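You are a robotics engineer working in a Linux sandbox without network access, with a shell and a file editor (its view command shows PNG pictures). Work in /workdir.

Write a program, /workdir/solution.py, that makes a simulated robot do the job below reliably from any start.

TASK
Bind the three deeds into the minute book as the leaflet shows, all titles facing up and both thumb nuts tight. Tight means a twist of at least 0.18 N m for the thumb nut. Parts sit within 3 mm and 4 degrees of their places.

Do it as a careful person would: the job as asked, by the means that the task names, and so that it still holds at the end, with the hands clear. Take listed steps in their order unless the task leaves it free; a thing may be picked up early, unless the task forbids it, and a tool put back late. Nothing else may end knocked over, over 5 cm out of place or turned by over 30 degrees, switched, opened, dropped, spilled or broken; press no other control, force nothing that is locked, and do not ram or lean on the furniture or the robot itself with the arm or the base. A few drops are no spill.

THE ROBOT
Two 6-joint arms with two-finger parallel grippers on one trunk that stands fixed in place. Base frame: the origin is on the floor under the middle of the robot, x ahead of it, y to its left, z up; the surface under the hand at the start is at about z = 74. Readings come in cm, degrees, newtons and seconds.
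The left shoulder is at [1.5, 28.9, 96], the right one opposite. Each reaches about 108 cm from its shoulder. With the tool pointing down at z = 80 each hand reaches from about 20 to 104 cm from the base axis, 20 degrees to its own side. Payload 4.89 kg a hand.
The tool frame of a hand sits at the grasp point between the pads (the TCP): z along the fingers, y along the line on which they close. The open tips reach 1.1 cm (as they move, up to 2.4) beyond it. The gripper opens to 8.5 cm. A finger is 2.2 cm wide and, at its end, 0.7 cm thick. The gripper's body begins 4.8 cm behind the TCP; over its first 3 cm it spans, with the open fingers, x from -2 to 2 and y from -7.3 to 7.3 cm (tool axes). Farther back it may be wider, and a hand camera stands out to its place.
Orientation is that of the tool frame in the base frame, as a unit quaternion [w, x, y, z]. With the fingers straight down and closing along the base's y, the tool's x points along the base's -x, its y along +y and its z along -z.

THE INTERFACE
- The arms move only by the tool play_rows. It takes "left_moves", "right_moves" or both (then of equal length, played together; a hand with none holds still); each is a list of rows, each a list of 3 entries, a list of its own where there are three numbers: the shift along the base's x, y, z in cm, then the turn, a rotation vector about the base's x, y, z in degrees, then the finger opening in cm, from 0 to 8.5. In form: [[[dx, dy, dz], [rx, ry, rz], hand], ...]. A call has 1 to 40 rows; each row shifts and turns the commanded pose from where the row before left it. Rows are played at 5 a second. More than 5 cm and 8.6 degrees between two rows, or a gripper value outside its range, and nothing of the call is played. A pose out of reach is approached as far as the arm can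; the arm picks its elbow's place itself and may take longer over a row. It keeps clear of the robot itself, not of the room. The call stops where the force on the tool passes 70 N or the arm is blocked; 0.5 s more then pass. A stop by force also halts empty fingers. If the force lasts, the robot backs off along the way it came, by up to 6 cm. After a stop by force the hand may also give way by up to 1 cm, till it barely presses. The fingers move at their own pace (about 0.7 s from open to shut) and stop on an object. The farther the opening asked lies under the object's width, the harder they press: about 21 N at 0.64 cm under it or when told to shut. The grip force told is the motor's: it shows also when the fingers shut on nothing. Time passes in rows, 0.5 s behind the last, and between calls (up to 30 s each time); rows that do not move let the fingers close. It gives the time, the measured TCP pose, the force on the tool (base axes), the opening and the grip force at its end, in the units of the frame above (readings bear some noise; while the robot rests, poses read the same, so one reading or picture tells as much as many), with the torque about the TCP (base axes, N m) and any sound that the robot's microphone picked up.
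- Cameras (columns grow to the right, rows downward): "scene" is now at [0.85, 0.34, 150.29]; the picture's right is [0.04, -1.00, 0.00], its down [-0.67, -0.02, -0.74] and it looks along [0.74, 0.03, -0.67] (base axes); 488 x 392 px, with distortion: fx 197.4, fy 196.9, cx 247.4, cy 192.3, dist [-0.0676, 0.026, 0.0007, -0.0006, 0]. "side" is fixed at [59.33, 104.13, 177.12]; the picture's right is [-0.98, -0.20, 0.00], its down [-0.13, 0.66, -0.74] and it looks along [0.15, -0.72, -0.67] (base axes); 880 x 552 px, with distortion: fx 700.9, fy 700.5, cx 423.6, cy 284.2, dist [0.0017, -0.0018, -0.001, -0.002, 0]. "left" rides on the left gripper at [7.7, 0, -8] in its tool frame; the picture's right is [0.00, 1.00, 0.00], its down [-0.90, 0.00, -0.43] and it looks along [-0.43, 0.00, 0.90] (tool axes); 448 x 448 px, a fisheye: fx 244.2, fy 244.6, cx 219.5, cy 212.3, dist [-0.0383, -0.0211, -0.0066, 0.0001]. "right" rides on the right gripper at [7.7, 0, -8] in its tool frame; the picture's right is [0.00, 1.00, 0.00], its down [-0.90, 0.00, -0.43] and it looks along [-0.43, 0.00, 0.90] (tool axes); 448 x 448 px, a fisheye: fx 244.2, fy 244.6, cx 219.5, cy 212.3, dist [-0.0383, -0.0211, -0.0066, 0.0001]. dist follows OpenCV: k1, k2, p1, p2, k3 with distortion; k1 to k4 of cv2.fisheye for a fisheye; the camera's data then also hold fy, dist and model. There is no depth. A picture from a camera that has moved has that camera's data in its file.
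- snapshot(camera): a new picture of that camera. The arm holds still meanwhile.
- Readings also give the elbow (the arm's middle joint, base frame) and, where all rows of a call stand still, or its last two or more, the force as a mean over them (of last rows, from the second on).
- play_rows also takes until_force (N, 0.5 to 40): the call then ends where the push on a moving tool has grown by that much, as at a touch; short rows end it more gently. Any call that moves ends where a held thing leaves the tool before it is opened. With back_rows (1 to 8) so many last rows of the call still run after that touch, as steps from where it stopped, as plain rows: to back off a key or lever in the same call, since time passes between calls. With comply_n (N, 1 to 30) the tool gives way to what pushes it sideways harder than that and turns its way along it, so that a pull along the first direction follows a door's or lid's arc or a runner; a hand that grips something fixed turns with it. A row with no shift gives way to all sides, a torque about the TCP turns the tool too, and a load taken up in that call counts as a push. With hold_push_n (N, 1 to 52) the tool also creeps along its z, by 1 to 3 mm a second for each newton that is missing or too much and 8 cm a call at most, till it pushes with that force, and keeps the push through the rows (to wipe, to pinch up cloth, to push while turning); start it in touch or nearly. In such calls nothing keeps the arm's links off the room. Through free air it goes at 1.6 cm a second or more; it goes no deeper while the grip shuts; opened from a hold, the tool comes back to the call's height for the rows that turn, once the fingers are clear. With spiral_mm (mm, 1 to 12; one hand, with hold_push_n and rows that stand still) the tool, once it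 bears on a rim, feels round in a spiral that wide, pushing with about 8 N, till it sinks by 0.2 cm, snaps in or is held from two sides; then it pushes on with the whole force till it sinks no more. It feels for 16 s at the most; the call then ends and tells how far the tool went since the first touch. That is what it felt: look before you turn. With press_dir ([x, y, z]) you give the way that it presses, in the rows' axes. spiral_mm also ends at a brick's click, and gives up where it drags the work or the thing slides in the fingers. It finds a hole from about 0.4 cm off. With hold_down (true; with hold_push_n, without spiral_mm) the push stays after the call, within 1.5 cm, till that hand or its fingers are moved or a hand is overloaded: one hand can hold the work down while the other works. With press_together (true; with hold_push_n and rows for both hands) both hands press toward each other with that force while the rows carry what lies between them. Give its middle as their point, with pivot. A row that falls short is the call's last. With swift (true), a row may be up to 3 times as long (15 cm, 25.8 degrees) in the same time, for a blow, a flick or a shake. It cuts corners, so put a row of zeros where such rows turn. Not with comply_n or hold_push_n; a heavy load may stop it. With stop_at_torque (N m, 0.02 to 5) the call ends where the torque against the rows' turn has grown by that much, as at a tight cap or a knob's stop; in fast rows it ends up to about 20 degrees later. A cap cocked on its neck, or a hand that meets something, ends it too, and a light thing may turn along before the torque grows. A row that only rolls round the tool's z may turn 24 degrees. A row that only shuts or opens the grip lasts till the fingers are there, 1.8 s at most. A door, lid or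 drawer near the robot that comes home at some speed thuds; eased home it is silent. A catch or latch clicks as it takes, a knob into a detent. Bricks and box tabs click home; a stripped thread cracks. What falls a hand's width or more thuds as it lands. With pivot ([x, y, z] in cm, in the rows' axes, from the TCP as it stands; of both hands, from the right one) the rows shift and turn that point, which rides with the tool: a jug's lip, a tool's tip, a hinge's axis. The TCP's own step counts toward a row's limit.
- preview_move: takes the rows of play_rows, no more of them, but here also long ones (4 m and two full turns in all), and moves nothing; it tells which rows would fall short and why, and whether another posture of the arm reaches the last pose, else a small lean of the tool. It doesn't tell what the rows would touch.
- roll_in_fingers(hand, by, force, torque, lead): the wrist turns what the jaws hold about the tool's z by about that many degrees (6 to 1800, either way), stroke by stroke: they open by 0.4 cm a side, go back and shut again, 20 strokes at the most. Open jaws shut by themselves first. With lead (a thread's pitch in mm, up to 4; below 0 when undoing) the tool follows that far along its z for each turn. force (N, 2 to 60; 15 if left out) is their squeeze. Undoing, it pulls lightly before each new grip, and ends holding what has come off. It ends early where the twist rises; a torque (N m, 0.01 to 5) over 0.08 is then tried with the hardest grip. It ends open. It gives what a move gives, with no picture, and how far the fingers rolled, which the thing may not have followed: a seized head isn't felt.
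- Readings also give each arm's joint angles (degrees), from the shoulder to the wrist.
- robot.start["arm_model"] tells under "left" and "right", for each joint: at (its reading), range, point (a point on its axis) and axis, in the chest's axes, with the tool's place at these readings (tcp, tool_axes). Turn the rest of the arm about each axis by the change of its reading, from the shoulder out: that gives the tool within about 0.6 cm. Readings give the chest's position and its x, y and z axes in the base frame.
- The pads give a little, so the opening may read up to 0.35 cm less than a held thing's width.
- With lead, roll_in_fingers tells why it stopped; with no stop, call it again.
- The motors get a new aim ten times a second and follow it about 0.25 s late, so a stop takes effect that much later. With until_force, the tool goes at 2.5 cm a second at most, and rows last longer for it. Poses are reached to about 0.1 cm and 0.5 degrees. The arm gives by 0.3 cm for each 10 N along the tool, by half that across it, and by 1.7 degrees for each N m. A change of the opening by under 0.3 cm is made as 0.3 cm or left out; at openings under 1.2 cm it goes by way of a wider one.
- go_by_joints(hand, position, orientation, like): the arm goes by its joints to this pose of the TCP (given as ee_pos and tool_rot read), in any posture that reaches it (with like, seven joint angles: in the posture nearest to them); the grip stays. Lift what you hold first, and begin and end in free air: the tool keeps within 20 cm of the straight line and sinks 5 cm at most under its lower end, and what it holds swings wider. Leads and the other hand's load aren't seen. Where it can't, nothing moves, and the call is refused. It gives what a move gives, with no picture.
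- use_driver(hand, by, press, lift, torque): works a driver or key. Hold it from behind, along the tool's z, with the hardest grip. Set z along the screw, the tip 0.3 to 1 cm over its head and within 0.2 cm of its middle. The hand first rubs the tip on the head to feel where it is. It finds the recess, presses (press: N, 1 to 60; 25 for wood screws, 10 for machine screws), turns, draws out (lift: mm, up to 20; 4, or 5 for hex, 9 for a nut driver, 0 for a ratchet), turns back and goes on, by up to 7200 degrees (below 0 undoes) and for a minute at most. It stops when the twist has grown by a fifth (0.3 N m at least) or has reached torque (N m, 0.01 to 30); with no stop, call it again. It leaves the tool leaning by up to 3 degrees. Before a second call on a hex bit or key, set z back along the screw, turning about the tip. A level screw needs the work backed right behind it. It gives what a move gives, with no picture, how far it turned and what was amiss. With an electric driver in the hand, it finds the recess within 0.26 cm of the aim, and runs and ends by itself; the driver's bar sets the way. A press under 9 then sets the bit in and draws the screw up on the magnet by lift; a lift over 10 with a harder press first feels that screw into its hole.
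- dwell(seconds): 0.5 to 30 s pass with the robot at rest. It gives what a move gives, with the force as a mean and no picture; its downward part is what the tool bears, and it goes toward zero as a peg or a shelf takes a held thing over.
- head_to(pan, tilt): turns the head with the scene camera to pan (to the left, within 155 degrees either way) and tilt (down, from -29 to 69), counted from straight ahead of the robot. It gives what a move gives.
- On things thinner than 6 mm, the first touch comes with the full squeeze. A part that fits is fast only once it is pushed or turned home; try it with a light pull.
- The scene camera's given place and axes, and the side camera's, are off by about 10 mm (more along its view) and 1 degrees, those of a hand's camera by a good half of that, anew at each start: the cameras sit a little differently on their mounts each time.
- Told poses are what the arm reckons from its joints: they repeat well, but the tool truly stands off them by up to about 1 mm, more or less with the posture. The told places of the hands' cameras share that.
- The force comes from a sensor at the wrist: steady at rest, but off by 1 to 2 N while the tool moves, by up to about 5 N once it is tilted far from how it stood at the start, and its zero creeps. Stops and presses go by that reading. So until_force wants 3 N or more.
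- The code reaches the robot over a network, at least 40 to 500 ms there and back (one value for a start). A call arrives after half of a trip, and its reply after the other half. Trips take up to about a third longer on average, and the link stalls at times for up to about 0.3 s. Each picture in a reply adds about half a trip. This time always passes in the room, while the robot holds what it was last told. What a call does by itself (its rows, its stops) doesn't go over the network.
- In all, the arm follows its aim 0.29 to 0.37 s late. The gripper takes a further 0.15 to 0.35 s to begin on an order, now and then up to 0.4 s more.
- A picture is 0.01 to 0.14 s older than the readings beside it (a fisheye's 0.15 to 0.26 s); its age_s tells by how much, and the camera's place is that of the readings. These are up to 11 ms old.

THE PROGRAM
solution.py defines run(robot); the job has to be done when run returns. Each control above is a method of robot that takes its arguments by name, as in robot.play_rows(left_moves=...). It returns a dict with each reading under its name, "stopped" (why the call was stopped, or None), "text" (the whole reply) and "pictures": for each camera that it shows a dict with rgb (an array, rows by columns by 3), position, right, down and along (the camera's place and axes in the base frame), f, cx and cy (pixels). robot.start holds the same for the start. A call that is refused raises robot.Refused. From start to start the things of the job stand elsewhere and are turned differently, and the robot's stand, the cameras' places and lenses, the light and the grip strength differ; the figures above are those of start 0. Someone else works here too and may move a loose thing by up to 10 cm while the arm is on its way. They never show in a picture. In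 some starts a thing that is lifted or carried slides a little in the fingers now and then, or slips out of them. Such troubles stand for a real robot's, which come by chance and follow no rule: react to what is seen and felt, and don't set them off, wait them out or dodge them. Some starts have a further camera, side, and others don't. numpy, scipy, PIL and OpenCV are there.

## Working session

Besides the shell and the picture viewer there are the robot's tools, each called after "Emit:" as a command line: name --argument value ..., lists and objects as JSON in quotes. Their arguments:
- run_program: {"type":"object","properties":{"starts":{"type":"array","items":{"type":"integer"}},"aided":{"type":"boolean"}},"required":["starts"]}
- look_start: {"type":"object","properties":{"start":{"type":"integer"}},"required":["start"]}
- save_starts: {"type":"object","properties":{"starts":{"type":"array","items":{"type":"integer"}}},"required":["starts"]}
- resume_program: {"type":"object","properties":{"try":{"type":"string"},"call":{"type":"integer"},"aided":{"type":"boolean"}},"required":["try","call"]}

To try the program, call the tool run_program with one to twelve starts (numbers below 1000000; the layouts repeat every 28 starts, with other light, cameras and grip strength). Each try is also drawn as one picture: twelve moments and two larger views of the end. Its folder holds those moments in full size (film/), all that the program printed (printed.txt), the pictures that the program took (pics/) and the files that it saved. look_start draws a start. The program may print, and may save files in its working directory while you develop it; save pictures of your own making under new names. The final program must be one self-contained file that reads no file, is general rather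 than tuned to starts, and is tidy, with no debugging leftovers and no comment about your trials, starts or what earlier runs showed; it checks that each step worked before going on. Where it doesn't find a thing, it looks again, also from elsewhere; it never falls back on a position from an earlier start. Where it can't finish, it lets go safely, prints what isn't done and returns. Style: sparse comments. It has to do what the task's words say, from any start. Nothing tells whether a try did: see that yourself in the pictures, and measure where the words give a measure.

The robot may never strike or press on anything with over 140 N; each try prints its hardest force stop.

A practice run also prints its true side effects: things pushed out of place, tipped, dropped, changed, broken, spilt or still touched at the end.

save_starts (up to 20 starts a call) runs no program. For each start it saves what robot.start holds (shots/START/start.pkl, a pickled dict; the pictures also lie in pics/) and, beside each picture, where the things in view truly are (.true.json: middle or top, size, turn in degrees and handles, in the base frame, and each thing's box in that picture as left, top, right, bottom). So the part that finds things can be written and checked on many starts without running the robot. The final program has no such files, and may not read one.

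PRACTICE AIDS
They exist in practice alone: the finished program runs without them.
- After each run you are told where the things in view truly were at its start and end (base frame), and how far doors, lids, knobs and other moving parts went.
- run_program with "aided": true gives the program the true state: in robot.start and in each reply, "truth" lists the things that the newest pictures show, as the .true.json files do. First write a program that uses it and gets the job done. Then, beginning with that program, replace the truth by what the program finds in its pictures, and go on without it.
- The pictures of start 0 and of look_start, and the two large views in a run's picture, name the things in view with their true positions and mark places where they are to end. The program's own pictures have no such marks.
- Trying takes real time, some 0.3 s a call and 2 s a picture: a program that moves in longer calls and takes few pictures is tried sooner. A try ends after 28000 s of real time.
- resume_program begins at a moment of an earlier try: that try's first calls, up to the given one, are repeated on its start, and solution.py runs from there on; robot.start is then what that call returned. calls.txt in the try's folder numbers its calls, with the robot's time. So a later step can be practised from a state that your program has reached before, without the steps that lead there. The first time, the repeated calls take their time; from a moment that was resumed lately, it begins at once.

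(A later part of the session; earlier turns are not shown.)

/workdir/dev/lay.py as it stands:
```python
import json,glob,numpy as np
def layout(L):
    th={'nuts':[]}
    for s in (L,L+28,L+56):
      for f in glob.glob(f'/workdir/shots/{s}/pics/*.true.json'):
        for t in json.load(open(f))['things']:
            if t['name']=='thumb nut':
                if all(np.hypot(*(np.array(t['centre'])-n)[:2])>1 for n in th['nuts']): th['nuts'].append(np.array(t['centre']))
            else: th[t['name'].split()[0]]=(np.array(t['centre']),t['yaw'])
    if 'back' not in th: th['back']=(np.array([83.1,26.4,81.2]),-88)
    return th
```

```bash
cd /workdir; cat src/f_grasp.py; cat dev/dbg.py dev/dbg2.py
```

```text
def tip(gap):
    """How far the fingertips reach beyond the TCP."""
    return np.interp(gap, [0, 2, 3, 4, 6, 8.5], [2.4, 2.33, 2.27, 2.17, 1.85, 1.1])


def pinch(spot, T, gap):
    """The TCP's place when the pads' lowest edge or corner straddles spot."""
    corners = np.array([[x, y, tip(gap)] for x in (-1.1, 1.1) for y in (-gap / 2, gap / 2)]) @ T.T
    low = corners[:, 2].min()
    offset = np.average(corners, 0, np.exp((low - corners[:, 2]) / .35))
    return spot - at(offset - T[:, 1] * (offset @ T[:, 1]), low)


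def gripper_shape(gap):
    """Points on the outside of the gripper and its camera, in the tool frame."""
    behind = np.arange(-tip(gap), 14, .5)
    wide = np.interp(behind, [-2.3, -1, 1.7, 2.2, 7.5, 10], [*gap / 2 + np.array([.8, 1.3, 1.3, 3]), 6.8, 4.6])
    thick = np.interp(behind, [1.7, 2.2, 7, 8], [1.1, 1.9, 2.2, 5.4])
    body = [np.c_[x * thick, y * wide, -behind] for x in (-1, 0, 1) for y in (-1, 0, 1) if x or y]
    camera = [[x, y, z] for x in (6, 8, 10) for y in (-2, 0, 2) for z in (-7, -10.6)]
    return np.vstack([points[points[:, 2] < -2] if not points[0, 1] else points for points in body] + [camera])


class Block:
    """A box standing on the floor; top is the middle of its upper face."""

    def __init__(self, top, yaw, length, width):
        self.top, self.axes, self.half = top, rot(z=yaw), np.array([length, width]) / 2

    def beside(self, points):
        return (np.abs((points - self.top) @ self.axes[:, :2]) - self.half).max(-1)

    def clearance(self, points):
        return np.maximum(self.beside(points), points[:, 2] - self.top[2]).min()


def grasps(arm, spot, gap, twists, blocks, leans=(0, 15, -15, 30, -30, 42, -42), rolls=(0,), shifts=(0,)):
    """Ways to bring the fingertips down on spot, as (cost, twist, lean, P, T), the best first."""
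    shape, ways = gripper_shape(gap), []
    for twist, lean in product(twists, leans):
        for roll, shift in product(rolls, shifts):
            T = rot(z=twist) @ rot(y=-lean) @ rot(x=roll) @ DOWN
            P = pinch(spot - shift * np.sign(lean) * toward(twist), T, gap)
            joints, spare, _ = arm.solve(P, T)
            if arm.spare(at(P, CARRY + 2.5), T) < .6 or abs(joints[6]) > 150 or not 40 < joints[5] < 140:
                continue
            room = min(block.clearance(P + shape @ T.T) for block in blocks)
            if room > .4:
                cost = 3 * max(0, 1.3 - room) + .01 * abs(lean) + .1 * abs(roll) + shift + .003 * abs(joints[6]) + .1 * max(0, 5 - spare)
                ways.append((cost, twist, lean, P, T))
            if not -2 < room < 1.3:
                break
    return sorted(ways, key=lambda way: way[0])




import pickle as _pk, time as _time, traceback as _tb
np.set_printoptions(precision=2, suppress=True, linewidth=220)
_N=[0];TRUTH={};VERB=[True]
_move=Arm.move
_SKIP=('left_','right_','time','chest','head','left joints','right joints','stops so')
def _mv(s,*way,**kw):
    ok=_move(s,*way,**kw);r=s.reply;h=s.name
    for t in r.get('truth') or []: TRUTH[t['name']]=t
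    P,T=s.measured()
    print('  t=%.0f'%r['time'],h[0],P,'dP',P-s.P,'dR',turn_of(T@s.T.T).round(1),'F',r[h+'_contact_force'],'M',r[h+'_torque'],'g',r[h+'_finger_gap'],r[h+'_grip_force'],*(['NOTOK q',np.round(r[h+'_joint angles']).astype(int)] if not ok else []),
          *[l for l in r['text'].split('\n') if not l.startswith(_SKIP)])
    return ok
Arm.move=_mv
def _look(s,name=''):
    r=s.robot.snapshot(camera=s.name);p=r['pictures'][s.name]
    for t in r.get('truth') or []: TRUTH[t['name']]=t
    n='v%03d%s'%(_N[0],name);_N[0]+=1
    _pk.dump({'pic':p,'mount':s.mount,'cast':s.cast,'P':s.P,'T':s.T,'hand':s.name,'truth':r.get('truth')},open(n+'.pkl','wb'))
    cv2.imwrite(n+'.png',p['rgb'][:,:,::-1]);print('LOOK',n,s.name,'|',*['%s %s y%.1f t%.1f z%s;'%(t['name'],t['centre'],t['yaw'],t['tilt'],t.get('foot_top_z')) for t in r.get('truth') or [] if t['name'].split()[0] in('thumb','clamp','back','yellow','green','blue','red')]);return View(p,s.mount,s.cast)
Arm.look=_look
def _log(f):
    def g(*a,**k):
        t=_time.process_time();r=f(*a,**k);print('FIND',f.__name__,*[x.name for x in a if isinstance(x,(Plate,Part))],str(r).replace('\n',' ').replace('np.float64','').replace('array',''),'%.1fs'%(_time.process_time()-t));return r
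    return g
find_plate,find_nut,find_bar,find_holes,fit_board,find_cast=map(_log,(find_plate,find_nut,find_bar,find_holes,fit_board,find_cast))
def side(robot,name):
    r=robot.snapshot(camera='side');cv2.imwrite(name+'.png',r['pictures']['side']['rgb'][:,:,::-1])
    return r.get('truth')




def _step(f):
    def g(s,*a,**k):
        print('STEP',f.__name__,*[x.name if hasattr(x,'name') else x for x in a if not isinstance(x,(list,np.ndarray,Found))],'t=%.0f'%max(x.reply['time'] for x in s.arms),flush=True)
        r=f(s,*a,**k)
        _pk.dump({'job':{k:v for k,v in s.__dict__.items() if k in('book','yaw','B')},'racks':{k:{n:tuple(p) for n,p in v.items()} for k,v in s.racks.items()},'cal':[(x.mount,x.cast) for x in s.arms]},open('state.pkl','wb'))
        return r
    return g
for _n in ('survey','lay','draw_nearer','fetch','fit_bar','screw','start_nut','spin','take','thread_plate'):
    if hasattr(Binder,_n): setattr(Binder,_n,_step(getattr(Binder,_n)))
```

```bash
cd /workdir; sed -n 1,235p src/g_job.py
```

```text
class Binder:
    def __init__(self, robot):
        self.arms = self.left, self.right = Arm(robot, 'left'), Arm(robot, 'right')
        self.book = self.yaw = self.B = self.overview = None
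        self.racks, self.misses, self.used = {}, [], []

    def place(self, x, y, z):
        """A point given in the book's axes: x toward the posts, y to the left."""
        return at(self.book + self.B @ [x, y, 0], z)

    def other(self, arm):
        return self.left if arm is self.right else self.right

    def look_over(self, y):
        self.right.park()
        self.left.rise(104)
        self.left.sweep(np.array([62, y, 124.]), leaning(0, 15), gap=8.5)
        return self.left.look()

    def survey(self):
        """Finds the book, and calibrates both hand cameras on its back board."""
        for y in (18, 0, 35, -15):
            view = self.look_over(y)
            board = find_board(view, [84, y], 30, range(-30, 31, 2))
            if board.score > .3:
                break
        else:
            raise Trouble('the book was not found')
        pose, cast = np.hstack(board[:2]), find_cast(view, board.point)
        for arm in self.arms:
            self.other(arm).park()
            views = []
            for tilt, roll, distance in ((10, 0, 36), (25, 80, 36), (25, -80, 36), (35, -150, 30)):
                T = leaning(arm.bearing(pose[:3]), tilt, roll * arm.side)
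                P = pose[:3] - T @ (distance * EYE_AXES @ [0, -.21, .98] + EYE)
                arm.sweep(*arm.within_reach(at(P, max(P[2], 103)), T, spare=2), gap=8.5)
                views.append(arm.look())
            fitted, mount, support = fit_board(views, pose, fixed=arm is self.right)
            if support < 60:
                raise Trouble('the back board was not seen well enough')
            pose = fitted if arm is self.left else (pose + fitted) / 2
            arm.calibrate(mount, cast if arm is self.left else find_cast(views[0], pose))
        self.right.park()
        self.book, self.yaw, self.B = at(pose, BOARD), pose[3], rot(z=pose[3])

    # The deeds and the cover

    def locate(self, plate):
        """The arm on the plate's side, and the plate as that hand's camera sees it from close by."""
        for y in (None, 0, 14, -14):
            if y is not None:
                self.overview = self.look_over(self.book[1] + y)
            if self.overview is None:
                continue
            found, arm = max(((find_plate(self.overview, plate, self.place(0, -36 * arm.side, 0), 22, arm.side), arm)
                              for arm in self.arms), key=lambda pair: pair[0].score)
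            for _ in range(3):
                if found.score < .45:
                    break
                self.other(arm).park()
                arm.rise(104)
                R, before = rot(z=found.yaw), found.point
                arm.sweep(*arm.vantage(before + R @ [-8, 0, 0], before + R @ [-12, 9 * arm.side, 21], found.yaw), gap=3)
                found = find_plate(arm.look(), plate, before, 14, arm.side)
                if found.score > .55 and norm(found.point - before) < 4:
                    return arm, found
        raise Trouble(f'the {plate.name} was not found')

    def plan_plate(self, arm, plate, centre, yaw):
        """The grip on the top edge that best suits both the rack and the book.

        Gives the reach to spare, the grip's pose, the tool's axes over the book and the holes in the tool frame.
        """
        plans = []
        for lean in sorted(range(-20, 31), key=abs):
            T = leaning(yaw, lean)
            P = centre + T[:, 2]
            level = self.B @ rot(y=4) @ rot(z=-arm.side * lean) @ rot(y=-90) @ rot(z=-90 * arm.side) @ DOWN
            holes = (at(centre, plate.holes) - P) @ T
            spare = min(arm.spare(self.place(9.3, 0, z) - level @ holes, level, -1) for z in (82.5, 84.5))
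            plans.append((min(spare, arm.spare(P, T) + .3, 3), P, T, level, holes))
        return max(plans, key=lambda plan: plan[0])

    def grip_plate(self, arm, plate, P, T, yaw):
        back = toward(yaw)
        arm.sweep(*arm.within_reach(P + 9 * UP, T, back, .3), gap=3)
        arm.travel(arm.within_reach(P + 4.5 * UP, T, back, .3))
        if arm.touch(P) > .3 or abs(arm.grip(0) - plate.thick + .1) > .35:
            arm.grip(3)
            raise Trouble(f'the {plate.name} was missed')

    def draw_nearer(self, arm, plate, found):
        """Slides a plate along its slot where no one grip reaches both the rack and the book."""
        back = toward(found.yaw)
        for by in np.arange(0, 6, .5):
            if self.plan_plate(arm, plate, found.point - by * back, found.yaw)[0] > 1:
                break
        if by:
            T = max((leaning(found.yaw, lean) for lean in range(0, 31, 3)), key=lambda T: min(2, arm.spare(found.point + T[:, 2], T)))
            P = found.point + T[:, 2]
            self.grip_plate(arm, plate, P, T, found.yaw)
            arm.move((P + .3 * UP, T), (P + .3 * UP - by * back, T), (P - by * back, T), step=.3)
            arm.grip(3)
            arm.rise(104)
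        return found._replace(point=found.point - by * back)

    def watching(self, eye):
        """A pose for the free hand that looks down on the posts from behind the held plate."""
        poses = []
        for azimuth in range(-45, 46, 5):
            for tilt in range(25, 46, 5):
                for roll in (155, 165, 175, -175, -165):
                    T = leaning(azimuth, tilt, roll)
                    for back in range(14):
                        P = self.place(9.3, 0, POST_TOP + 20) - back * toward(azimuth) - T @ EYE
                        joints, spare, height = eye.solve(P, T)
                        if spare > 1.5:
                            if height > 105 and 0 < joints[6] < 170:
                                poses.append((back + .02 * (abs(azimuth) + tilt - abs(roll)), P, T, azimuth))
                            break
        if not poses:
            raise Trouble('the posts cannot be watched')
        _, P, T, azimuth = min(poses, key=lambda pose: pose[0])
        return (at(P - 8 * toward(azimuth), 108), T), (P, T)

    def align(self, arm, eye, holes, thick, hover):
        """Brings the held part's holes over the posts, as the eye's camera sees them."""
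        posts = self.place(9.3, 0, POST_TOP + hover + thick)
        for attempt in range(6):
            view, (P, T) = eye.look(), arm.measured()
            centre = at(posts, (P + T @ holes)[2] + thick / 2)
            seen = find_holes(view, centre, self.B, 2.2)
            seen = find_holes(view, centre, self.B, 4.5) if seen is None else seen
            if seen is None:
                raise Trouble('the holes were not seen')
            middle, askew = seen.mean(0), heading((seen[1] - seen[0]) @ self.B) - 90
            if attempt and abs(askew) < .4 and norm((middle - posts)[:2]) < .08:
                return
            R = rot(z=-askew if abs(askew) > .4 else 0)
            if not arm.move((posts + R @ (arm.P - middle), R @ arm.T), step=1):
                raise Trouble('the holes could not be brought over the posts')

    def thread_plate(self, arm, eye, plate, holes):
        def bending():
            return arm.read('torque') @ self.B[:, 1]

        for _ in range(2):
            self.align(arm, eye, holes, plate.thick, .3)
            above, free = (arm.P, arm.T), bending()
            if arm.feel_down((.75, .4, .35, .35), lambda: free - bending() > .25):
                return
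            arm.move((at(arm.P, above[0][2] + .3), arm.T), step=.5)
        raise Trouble(f'the {plate.name} did not go onto the posts')

    def lay(self, plate):
        arm, found = self.locate(plate)
        self.racks.setdefault(arm.name, {}).setdefault(plate.name, found)
        found, eye = self.draw_nearer(arm, plate, found), self.other(arm)
        _, P, T, level, holes = self.plan_plate(arm, plate, found.point, found.yaw)
        approach, watch = self.watching(eye)
        self.grip_plate(arm, plate, P, T, found.yaw)
        arm.travel(*(arm.within_reach(P + z * UP, T, toward(found.yaw), .3) for z in (1.5, 4, 7, 12, 17, 22, 26)))
        arm.crossed = True
        P = self.place(9.3, 0, POST_TOP + 1.2) - level @ holes
        behind = P + self.B @ [-6, 0, 1]
        try:
            arm.travel(*arm.crossing())
            arm.travel((behind + 19 * UP, level), (behind, level), step=3, turn=6)
            eye.sweep(*approach)
            eye.travel(watch)
            arm.travel((P, level), step=2)
            self.thread_plate(arm, eye, plate, holes)
            arm.grip(plate.thick + .6)
            arm.shift(self.B @ [-4.5, 0, 0], step=.5)
            laid = self.shows(eye.look(), plate)
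        finally:
            self.let_go(arm)
            if norm(eye.P - watch[0]) < 1:
                eye.travel(approach)
            eye.park()
            arm.park()
        if not laid:
            raise Trouble(f'the {plate.name} does not lie on the book')

    def shows(self, view, plate):
        return view.flat(self.place(6, 0, COVER), self.B, (2, 12), .2, likeness(view, plate)).mean() > .5

    def let_go(self, arm):
        """Sets down whatever the hand still holds, and opens it."""
        if arm.gap == 0:
            if arm.grip(0) > .2:
                arm.touch(arm.within_reach(at(arm.P, TABLE + 2), arm.T, spare=0)[0], force=4)
            arm.grip(float(arm.read('finger_gap')) + 1.2)
            if arm.crossed:
                arm.shift(-5 * arm.T[:, 2], step=.5)

    # The clamp bar and the nuts

    def furniture(self):
        """The plinth, the stack, the posts, the leaflet's ground and the racks."""
        blocks = [Block(self.book - .3 * UP, self.yaw, 23.9, 32.6), Block(at(self.book, COVER), self.yaw, 22.2, 30.9),
                  Block(self.place(9.3, 0, POST_TOP + 1), self.yaw, 2.5, 10.5), Block(self.place(38, 0, 101), self.yaw, 40, 70)]
        for plates in self.racks.values():
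            centre, yaw = np.mean([p.point for p in plates.values()], 0), np.mean([p.yaw for p in plates.values()])
            blocks.append(Block(at(centre, 80), yaw, 24.5, 15.4))
        return blocks

    def spot(self, view, part, centre, reach, avoid=()):
        """A loose part on the surface at centre's height, the table or the cover."""
        def allowed(points):
            x, y = np.moveaxis((points - self.book) @ self.B[:, :2], -1, 0)
            if centre[2] == COVER:
                free = (x > -11) & (np.abs(y) < 15.3) & ((x < 7) | (part is BAR) & (x < 11))
            else:
                free = (x > -30) & (x < 17) & np.all([block.beside(points) > .5 for block in self.furniture()], 0)
            return free & np.all([norm((points - point)[..., :2]) > 2 for point in avoid], 0)

        return (find_nut if part is NUT else find_bar)(view, centre, reach, allowed)

    def scan(self, part, surface):
        """Looks for a part from one place after another; gives it and the other parts round it, as blocks."""
        if surface == COVER:
            places, reach = [(self.left, -9, 0, 112)], 16
        else:
            places, reach = [(self.left, -17, 20, 122), (self.right, -17, -20, 122), (self.left, -8, 40, 118),
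                             (self.right, -8, -40, 118), (self.left, -24, 0, 110)], 32
        for arm, x, y, z in places:
            self.other(arm).park()
            arm.rise(CARRY + 2.5)
            centre = self.place(0 if surface == COVER else -8, y, surface)
            arm.sweep(*arm.vantage(centre, self.place(x, y, z), self.yaw), gap=8.5)
            view = arm.look()
            found = self.spot(view, part, centre, reach, self.misses)
            if found:
                near = [(kind, self.spot(view, kind, found.point, 12, [found.point])) for kind in {NUT, BAR} - {part} | {NUT}]
```

```bash
cd /workdir; sed -n 235,449p src/g_job.py; cat dev/fake.py; cat dev/lib.py; ls runs runs/025 runs/025/* | head -120
```

```text
                near = [(kind, self.spot(view, kind, found.point, 12, [found.point])) for kind in {NUT, BAR} - {part} | {NUT}]
                return found, [Block(seen.point + kind.height * UP, seen.yaw, kind.length, kind.width) for kind, seen in near if seen]
        self.misses = []
        return None, []

    def look_closer(self, arm, part, found, twist):
        self.other(arm).park()
        arm.rise(CARRY + 2.5)
        arm.sweep(*arm.vantage(found.point, at(found.point, 98), twist), gap=part.width + 1)
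        seen = self.spot(arm.look(), part, found.point, 2)
        if not seen:
            self.misses.append(found.point)
            raise Trouble(f'the {part.name} is not where it was seen')
        return seen._replace(yaw=found.yaw + (seen.yaw - found.yaw + 90) % 180 - 90)

    def take(self, arm, part, P, T):
        arm.sweep(*arm.within_reach(at(P, CARRY + 2.5), T, spare=.3), gap=part.width + 1)
        arm.travel((at(P, max(P[2] + 1.5, CARRY)), T))
        arm.settle(.1)
        short = arm.touch(P)
        if 0 < short < .4:
            arm.shift(.15 * UP)
        if short >= .4 or abs(arm.grip(0) - part.width + .05) > .3:
            arm.grip(part.width + 1)
            raise Trouble(f'the {part.name} was missed')
        grip = arm.measured()[0]
        arm.rise(CARRY + 2.5)
        return grip

    def plan_fetch(self, arms, part, found, blocks):
        """How far a part has to be dragged clear, then the best arm, grip and set-down to bring it onto the cover."""
        if part is BAR:
            twists, ends, spots = (found.yaw, found.yaw + 180), (self.yaw + 90, self.yaw - 90), [(-4, 0)]
        else:
            twists = ends = range(0, 360, 15)
            spots = [spot for spot in ((-1.5, -11), (-7, -11), (-1.5, 11), (-7, 11)) if spot not in self.used]
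        furniture, gap, plans = self.furniture(), part.width + 1, []
        for by in (0, .5, 1, 1.5, 2, 3, 4, 6, 9, 12, 16, 20):
            for arm in arms:
                point, tried = found.point + self.B @ [-by, 0, part.low], set()
                for cost, twist, lean, P, T in grasps(arm, point, gap, twists, furniture + blocks, rolls=part.rolls, shifts=part.shifts):
                    for spot in spots if lean not in tried else ():
                        for more, _, _, Q, U in grasps(arm, self.place(*spot, COVER + part.low), gap, ends, furniture[2:], [lean])[:1]:
                            plans.append((cost + more / 2, by, arm, twist, (P, T), (Q, U), spot))
                    tried.add(lean)
            if plans:
                return min(plans, key=lambda plan: plan[0])[1:]
        raise Trouble(f'the {part.name} cannot be reached')

    def drag(self, arm, part, found, by):
        """Draws a part toward the robot under the shut fingertips."""
        top, way = found.point + part.height * UP, -by * self.B[:, 0]
        poses = grasps(arm, top, 0, self.yaw + np.array([0, 90, -90]), self.furniture())
        if not poses:
            raise Trouble(f'the {part.name} cannot be dragged clear')
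        P, T = poses[0][3:]
        arm.sweep(at(P, CARRY + 2.5), T, gap=.1)
        arm.travel((at(P, CARRY), T))
        if 0 < arm.touch(P - .5 * UP, force=4) < .9:
            arm.move((arm.P - .1 * UP, T), (arm.P - .1 * UP + way, T), step=.4)
        arm.rise(CARRY + 2.5)
        return found._replace(point=found.point + way)

    def fetch(self, part, found=None, blocks=()):
        """Brings a part onto the cover, where the left hand can grip it at the slant that the posts need."""
        if not found:
            found, blocks = self.scan(part, TABLE)
        if not found:
            raise Trouble(f'no {part.name} was found')
        _, arm, twist, *_ = self.plan_fetch(self.arms, part, found, list(blocks))
        for _ in range(4):
            found = self.look_closer(arm, part, found, twist)
            by, _, twist, grip, (P, T), spot = self.plan_fetch([arm], part, found, list(blocks))
            if not by:
                break
            found = self.drag(arm, part, found, by + .5)
        else:
            raise Trouble(f'the {part.name} did not come clear')
        self.take(arm, part, *grip)
        arm.sweep(at(P, CARRY + 2.5), T)
        arm.travel((P + UP, T))
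        arm.touch(P - .3 * UP, force=4, step=.25)
        arm.grip(part.width + 1.2)
        arm.rise(CARRY + 2.5)
        self.used.append(spot)

    def staged(self, part):
        """A part lying on the cover; one is fetched if there is none."""
        for _ in range(2):
            found, blocks = self.scan(part, COVER)
            if not found:
                self.used = []
                self.fetch(part)
            elif part is BAR and abs((found.yaw - self.yaw) % 180 - 90) > 20:
                self.fetch(part, found, blocks)
            else:
                return found
        raise Trouble(f'the {part.name} did not stay on the cover')

    def fit_bar(self):
        arm, posts = self.left, self.place(9.3, 0, POST_TOP + .4 + BAR.low)
        slants = [(self.B @ rot(y=-roll) @ leaning(-90, lean, 180), lean) for roll in range(15) for lean in (45, 40, 50, 55)]
        T, lean = max(slants, key=lambda slant: min(.7, arm.spare(pinch(posts, slant[0], 2), slant[0])))
        found = self.look_closer(arm, BAR, self.staged(BAR), self.yaw + 90)
        U = leaning((found.yaw - self.yaw) % 180 + self.yaw - 180, lean, 180)
        holes = (found.point + .5 * UP - self.take(arm, BAR, pinch(found.point + BAR.low * UP, U, 2), U)) @ U
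        P = self.place(9.3, 0, POST_TOP + 1.2) - T @ holes
        arm.sweep(at(P - 4 * toward(self.yaw), CARRY + 2.5), T)
        arm.travel((P - 2 * toward(self.yaw), T), (P, T), step=2)
        for _ in range(2):
            self.align(arm, arm, holes, BAR.height, .4)
            above, free = arm.P, arm.give()[2]
            if arm.feel_down((.75, .35, .35, .35), lambda: arm.give()[2] - free > .14):
                break
            arm.move((at(arm.P, above[2] + .3), arm.T), step=.5)
        else:
            arm.travel((P - 13 * toward(self.yaw), T))
            raise Trouble('the clamp bar did not go onto the posts')
        arm.grip(3.2)
        arm.rise(CARRY)

    def start_nut(self, post, azimuth):
        """Takes a nut from the cover and starts it on the post's thread; gives the post's place as felt."""
        arm, T = self.left, leaning(azimuth + 20, 35)
        found = self.look_closer(arm, NUT, self.staged(NUT), azimuth + 20)
        held = self.take(arm, NUT, pinch(found.point + NUT.low * UP, T, 2.5), T) - found.point
        arm.sweep(at(post + held, CARRY + 2), T)
        for offset in spiral(.2, .55):
            axis = at(post + offset, POST_TOP)
            arm.travel((axis + held + .4 * UP, T))
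            arm.settle()
            free = arm.give()[2]
            if not (arm.shift(-(.8 + free) * UP, step=.3) and arm.swivel(axis, -40) and arm.shift(.55 * UP, step=.3)):
                break
            if arm.give()[2] < free - .17:
                axis = axis + at(arm.give(), 0)
                arm.shift(-.35 * UP)
                arm.grip(3.3)
                return axis
            arm.shift(.3 * UP)
        else:
            arm.travel((self.place(2, 0, CARRY), T))
        raise Trouble('the thumb nut did not catch the thread')

    def spin(self, axis, azimuth, cycles):
        """Runs the nut down by rubbing the open pads along it, each in turn."""
        T, R = leaning(azimuth, 35), rot(z=azimuth)
        centre = pinch(at(axis, BAR_TOP + .25), T, 2.5) - .1 * R[:, 0]
        self.left.swivel(axis, azimuth - heading(self.left.T[:, 1]) + 90, gap=3.3)
        orbit = [(centre + R @ [1.15 * np.cos(t), .7 * np.clip(1.6 * np.sin(t), -1, 1), 0], T) for t in np.arange(8) * np.pi / 4]
        if not self.left.move((centre, T), *orbit * cycles, orbit[0], (centre, T)):
            raise Trouble('the thumb nut could not be run down')

    def clasp(self, axis, azimuth):
        """Shuts the fingers on the nut; gives the post's place, bettered by how the hand gives way."""
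        arm, T = self.left, leaning(azimuth, 35)
        arm.swivel(axis, azimuth - heading(arm.T[:, 1]) + 90, gap=3.3)
        arm.move((pinch(at(axis, BAR_TOP + .25), T, 2.5), T))
        if abs(arm.grip(0) - NUT.width) > .3:
            raise Trouble('the thumb nut is not on its post')
        offset = T[:, 1] * (arm.give() @ T[:, 1])
        arm.shift(offset)
        return axis + offset

    def screw(self, y):
        arm, post = self.left, self.place(9.3, y, POST_TOP)
        azimuth = arm.bearing(post)
        axis, cycles, firm = self.start_nut(post, azimuth), 24, 0
        for _ in range(20):
            if cycles:
                axis = self.clasp(axis, azimuth)
                arm.grip(3.3)
                self.spin(axis, azimuth, cycles)
            axis = self.clasp(axis, azimuth + 40)
            stopped = not arm.swivel(axis, -80, step=4, stop_at_torque=.3)
            twist = arm.read('torque')[2]
            arm.grip(3.3)
            twist -= arm.read('torque')[2]
            print('stroke', stopped, round(twist, 2))
            firm = firm + 1 if stopped or twist > .1 else 0
            cycles = 0 if firm else 4
            if firm == 3:
                arm.rise(CARRY + 2.5)
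                return
        raise Trouble('the thumb nut did not come tight')

    def attempt(self, step, *arguments, tries=4):
        """Does a step, and starts it anew after a mishap."""
        for left in range(tries)[::-1]:
            try:
                return step(*arguments)
            except Trouble as trouble:
                print(f'{trouble}; ' + ('trying again' if left else 'giving up'))
                for arm in self.arms:
                    self.let_go(arm)
                    arm.park()
                if not left:
                    raise


def run(robot):
    job = Binder(robot)
    steps = [('find the book', job.survey), *((f'lay the {plate.name}', job.lay, plate) for plate in PLATES),
             ('bring the first nut', job.fetch, NUT), ('bring the second nut', job.fetch, NUT), ('bring the clamp bar', job.fetch, BAR),
             ('fit the clamp bar', job.fit_bar), ('tighten the right nut', job.screw, -4), ('tighten the left nut', job.screw, 4)]
    try:
        while steps:
            job.attempt(*steps[0][1:])
            steps.pop(0)
        for arm in job.arms:
            arm.park()
    except (Trouble, robot.Refused) as trouble:
        print(f'Stopped: {trouble}. Not done:', ', '.join(step[0] for step in steps) or 'parking the hands')
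    else:
        print('The deeds are bound and both nuts are tight.')
import sys,glob,pickle,time;sys.path.insert(0,'/workdir/dev')
from lay import layout
exec(''.join(open(f).read() for f in sorted(glob.glob('/workdir/src/*.py'))))
np.set_printoptions(precision=1,suppress=True,linewidth=200)
class Fake:
    class Refused(Exception): pass
    def __init__(s,L):
        s.start=pickle.load(open(f'/workdir/shots/{L}/start.pkl','rb'));s.th=th=layout(L);s.t=0;s.calls=0;s.pics=0
        s.a={n:Arm(s,n) for n in('left','right')};s.held={n:None for n in s.a};s.flip={n:1 for n in s.a};s.gap={n:8.5 for n in s.a}
        c,y=th['back'];s.book,s.yaw=at(c,BOARD),(y+180)%180-90
        s.obj={'bar':[at(th['clamp'][0],TABLE),th['clamp'][1],2]}
        for i,n in enumerate(th['nuts']): s.obj['nut%d'%i]=[at(n,TABLE),0,2.5]
        for p in PLATES:
            c,y=th[p.name.split()[0]];s.obj[p.name]=[at(c,p.top),(y+90)%180-90,p.thick-.1]
        s.warn=set();s.step=''
    def snapshot(s,camera):
        s.pics+=1;s.cam=camera;return {'pictures':{camera:None}}
    def play_rows(s,left_moves=None,right_moves=None,**o):
        s.calls+=1;text='';stopped=None
        for n,rows in(('left',left_moves),('right',right_moves)):
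            if rows is None: continue
            a=s.a[n];assert 1<=len(rows)<=40
            for by,ab,g in rows:
                assert norm(by)<=5 and norm(ab)<=8.6 and 0<=g<=8.5,(by,ab,g)
                if g==0 and s.gap[n]>0:
                    k=min(s.obj,key=lambda k:norm(s.obj[k][0]-a.P-1.5*a.T[:,2]))
                    if norm(s.obj[k][0]-a.P-1.5*a.T[:,2])<3.5: s.held[n]=(k,(s.obj[k][0]-a.P)@a.T,a.T.T@rot(z=s.obj[k][1]))
                if g>0 and s.held[n]:
                    k,p,R=s.held[n];s.obj[k][:2]=a.P+a.T@p,heading((a.T@R)[:,0]);s.held[n]=None
                    if k[:3] in('nut','bar') and s.obj[k][0][2]<81.8: s.obj[k][0][2]=COVER
                s.gap[n]=g
                a.P=a.P+by;a.T=rot(*ab)@a.T;s.t+=max(.2,norm(by)/2.5 if 'until_force' in o else 0)
                q,sp,h=a.solve(a.P,a.T,s.flip[n])
                if abs(q[5])<6 : s.near=True
                if abs(a.T[2,2])<.5 and abs(a.P[0]-50)<.1 and abs(abs(a.P[1])-28.6)<30:
                    s.flip[n]=1 if a.T[2,2]<0 else -1
                if sp<0: s.warn.add((s.step,n,'reach'))
                if abs(q[6])>175 and abs(q[5])>25: s.warn.add((s.step,n,'q7'))
                if not -95<q[1]<112 or q[3]>164: s.warn.add((s.step,n,'q2/4'))
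                pts=a.P+gripper_shape(max(g,1))@a.T.T
                bl={'plinth':Block(s.book-.3*UP,s.yaw,23.7,32.4),'table':Block(at(s.book,TABLE),0,200,200),'leaf':Block(at(s.book+rot(z=s.yaw)@[38,0,0],100),s.yaw,40,70)}
                for p in PLATES:
                    c=s.obj[p.name]
                    if c[0][2]>94 and not(s.held[n] and s.held[n][0]==p.name): bl[p.name]=Block(c[0],c[1],p.length,.6)
                for k,b in bl.items():
                    if b.clearance(pts)<0.1: s.warn.add((s.step,n,'hit',k))
                o2=s.a['left' if n=='right' else 'right']
                if norm(o2.P-12*o2.T[:,2]-a.P+12*a.T[:,2])<20: s.warn.add((s.step,n,'close'))
            s.t+=.8
            if 'stop_at_torque' in o: stopped='torque'
        r={'stopped':stopped,'text':text,'time':s.t}
        for n,a in s.a.items():
            P=a.P.copy()
            if s.held[n] and s.held[n][0][:3]=='nut' and s.step=='screw' and len(left_moves)<3 and .2<left_moves[-1][0][2]<.29: P[2]-=.3
            r.update({n+'_ee_pos':P,n+'_tool_rot':np.roll(Rotation.from_matrix(a.T).as_quat(),1),n+'_torque':np.zeros(3),n+'_contact_force':np.zeros(3),
              n+'_finger_gap':s.obj[s.held[n][0]][2] if s.held[n] else s.gap[n],n+'_joint angles':a.solve(a.P,a.T,s.flip[n])[0]})
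        return r
class View:
    def __init__(s,*a): pass
def find_board(view,c,r,y): return Found(F.book,F.yaw,1)
def fit_board(v,pose,fixed=False): return np.r_[F.book,F.yaw],np.zeros(6),100
def find_cast(*a): return np.zeros(2)
def find_plate(view,plate,centre,reach,side):
    c,y,_=F.obj[plate.name];return Found(c,y,1.*(norm((c-centre)[:2])<reach*1.3))
def finder(key):
    def f(view,centre,reach,allowed=None):
        for k,(c,y,_) in F.obj.items():
            if k[:3]==key and abs(c[2]-centre[2])<.1 and np.abs(c-centre).max()<reach and (not allowed or allowed(c)): return Found(c.copy(),y%180,1)
    return f
find_nut,find_bar=finder('nut'),finder('bar')
def find_holes(view,centre,R,reach): return np.array([centre+R@[0,-4,0],centre+R@[0,4,0]])
Binder.shows=lambda *a:True
_tk=Binder.take
def _take(s,arm,part,P,T):
    if F.step[:5]=='fetch': print('  take',part.name,arm.name,'tilt %.0f roll %.0f room %.1f'%(np.degrees(np.arccos(-T[2,2])),np.degrees(np.arcsin(T[2,1])),min(b.clearance(P+gripper_shape(part.width+1)@T.T) for b in s.furniture())),end=';')
    return _tk(s,arm,part,P,T)
Binder.take=_take
_dr=Binder.drag
def _drag(s,arm,part,found,by):
    r=_dr(s,arm,part,found,by);print(' DRAG',part.name,arm.name,by,end=';')
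    for o in F.obj.values():
        if norm(o[0]-found.point)<.1: o[0]=r.point
    return r
Binder.drag=_drag
_at=Binder.attempt
def _att(s,step,*a,**k):
    F.step=step.__name__+(' '+a[0].name if a and hasattr(a[0],'name') else '');t=time.process_time();t0=F.t;r=_at(s,step,*a,**k)
    if V: print('   ',F.step,'%.0fs cpu %.1f'%(F.t-t0,time.process_time()-t))
    return r
Binder.attempt=_att
V=len(sys.argv)==2
for L in map(int,sys.argv[1:]) if sys.argv[1:] else range(28):
    F=Fake(L);print('== layout',L,len(F.th['nuts']),'nuts');run(F);print('t %.0f calls %d pics %d'%(F.t,F.calls,F.pics),sorted(F.warn),flush=True)
import sys,glob,pickle,json,time;sys.path.insert(0,'/workdir/dev')
exec(''.join(open(f).read() for f in sorted(glob.glob('/workdir/src/*.py'))))
np.set_printoptions(precision=2,suppress=True,linewidth=200)
def load(f):
    d=pickle.load(open(f,'rb'));v=View(d['pic'],d['mount'],d.get('cast',np.zeros(2)));v.d=d;v.name=f.split('/')[-2][4:].replace('start','')+' '+f.split('/')[-1][:-4];return v
def V(run,n): return load(glob.glob(f'/workdir/runs/{run}/v{n:03d}*.pkl')[0])
def truth(v,key): return [t for t in v.d['truth'] or [] if key in t['name']]
def sheet(ims,cols,out,names=None):
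    H=max(i.shape[0] for i in ims)+2;W=max(i.shape[1] for i in ims)+2
    M=np.zeros((-(-len(ims)//cols)*H,cols*W,3),np.uint8)
    for k,i in enumerate(ims):
        i=np.ascontiguousarray(i.clip(0,255).astype(np.uint8))
        if i.ndim==2: i=cv2.cvtColor(i,cv2.COLOR_GRAY2RGB)
        if names: cv2.putText(i,names[k],(3,12),0,.4,(255,0,255),1)
        M[k//cols*H:k//cols*H+i.shape[0],k%cols*W:k%cols*W+i.shape[1]]=i
    cv2.imwrite(out,M[:,:,::-1])
runs:
003_start0
004_start2
006_start2
007_start2
008_start2
009_start2
010_start2
011_start2
012_start2
013_start2
014_start2
015_start2
016_start30
017_start30
018_start30
019_start30
020_start30
021_start0
021_start10
021_start27
021_start7
022_start0
022_start10
022_start16
022_start17
022_start19
022_start24
022_start25
022_start27
022_start3
022_start5
022_start7
022_start8
023_start19
023_start2
023_start27
024_start1
025_start0
025_start1
025_start15
025_start16
025_start17
025_start18
025_start19
025_start22
025_start27
025_start5
025_start7
025_start8ls: cannot access 'runs/025': No such file or directory
ls: cannot access 'runs/025/*': No such file or directory
```

```bash
cd /workdir; ls runs/025_start0 | head -80; for s in 0 22 7; do echo == $s; grep -n -E "STEP (screw|spin|start_nut)|stroke" runs/025_start$s/printed.txt | head -60; done; tail -5 runs/025_start0/calls.txt; sed -n 1,6p runs/025_start0/calls.txt
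```

```text
calls.txt
film
film.png
pics
printed.txt
solution.py
state.pkl
v000.pkl
v000.png
v001.pkl
v001.png
v002.pkl
v002.png
v003.pkl
v003.png
v004.pkl
v004.png
v005.pkl
v005.png
v006.pkl
v006.png
v007.pkl
v007.png
v008.pkl
v008.png
v009.pkl
v009.png
v010.pkl
v010.png
v011.pkl
v011.png
v012.pkl
v012.png
v013.pkl
v013.png
v014.pkl
v014.png
v015.pkl
v015.png
v016.pkl
v016.png
v017.pkl
v017.png
v018.pkl
v018.png
v019.pkl
v019.png
v020.pkl
v020.png
v021.pkl
v021.png
v022.pkl
v022.png
v023.pkl
v023.png
v024.pkl
v024.png
v025.pkl
v025.png
v026.pkl
v026.png
v027.pkl
v027.png
v028.pkl
v028.png
v029.pkl
v029.png
v030.pkl
v030.png
v031.pkl
v031.png
v032.pkl
v032.png
v033.pkl
v033.png
v034.pkl
v034.png
v035.pkl
v035.png
v036.pkl
== 0
309:STEP screw -4 t=464
310:STEP start_nut -25.57288683776297 t=464
343:STEP spin -25.57288683776297 24 t=501
352:stroke False 0.02
358:STEP spin -25.57288683776297 4 t=563
367:stroke False 0.17
374:stroke False 0.16
381:stroke False 0.2
383:STEP screw 4 t=614
384:STEP start_nut -21.130866498674173 t=614
411:STEP spin -21.130866498674173 24 t=642
420:stroke False 0.0
426:STEP spin -21.130866498674173 4 t=704
435:stroke False 0.11
442:stroke False 0.2
449:stroke False 0.11
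== 22
283:STEP screw -4 t=451
284:STEP start_nut -18.758026500457248 t=451
314:STEP spin -18.758026500457248 24 t=485
323:stroke False 0.03
329:STEP spin -18.758026500457248 4 t=549
338:stroke True -0.09
345:stroke True -0.05
352:stroke True -0.08
354:STEP screw 4 t=601
355:STEP start_nut -14.030439195964341 t=601
384:STEP spin -14.030439195964341 24 t=632
393:stroke False 0.01
399:STEP spin -14.030439195964341 4 t=696
408:stroke False 0.14
415:stroke True -0.05
422:stroke True 0.0
== 7
269:STEP screw -4 t=461
270:STEP start_nut -16.538874307140418 t=461
298:STEP spin -16.538874307140418 24 t=495
307:stroke True -0.18
314:stroke True -0.17
321:stroke True -0.23
323:STEP screw 4 t=569
324:STEP start_nut -11.656832453612992 t=569
353:STEP spin -11.656832453612992 24 t=602
362:stroke True -0.15
369:stroke True -0.13
376:stroke True -0.19
363 751.1 s play_rows
364 752.4 s play_rows
365 753.5 s play_rows
366 755.3 s play_rows
367 759.2 s play_rows
1 1.5 s play_rows
2 3.2 s play_rows
3 3.3 s snapshot
4 6.2 s play_rows
5 6.3 s snapshot
6 9.5 s play_rows
```

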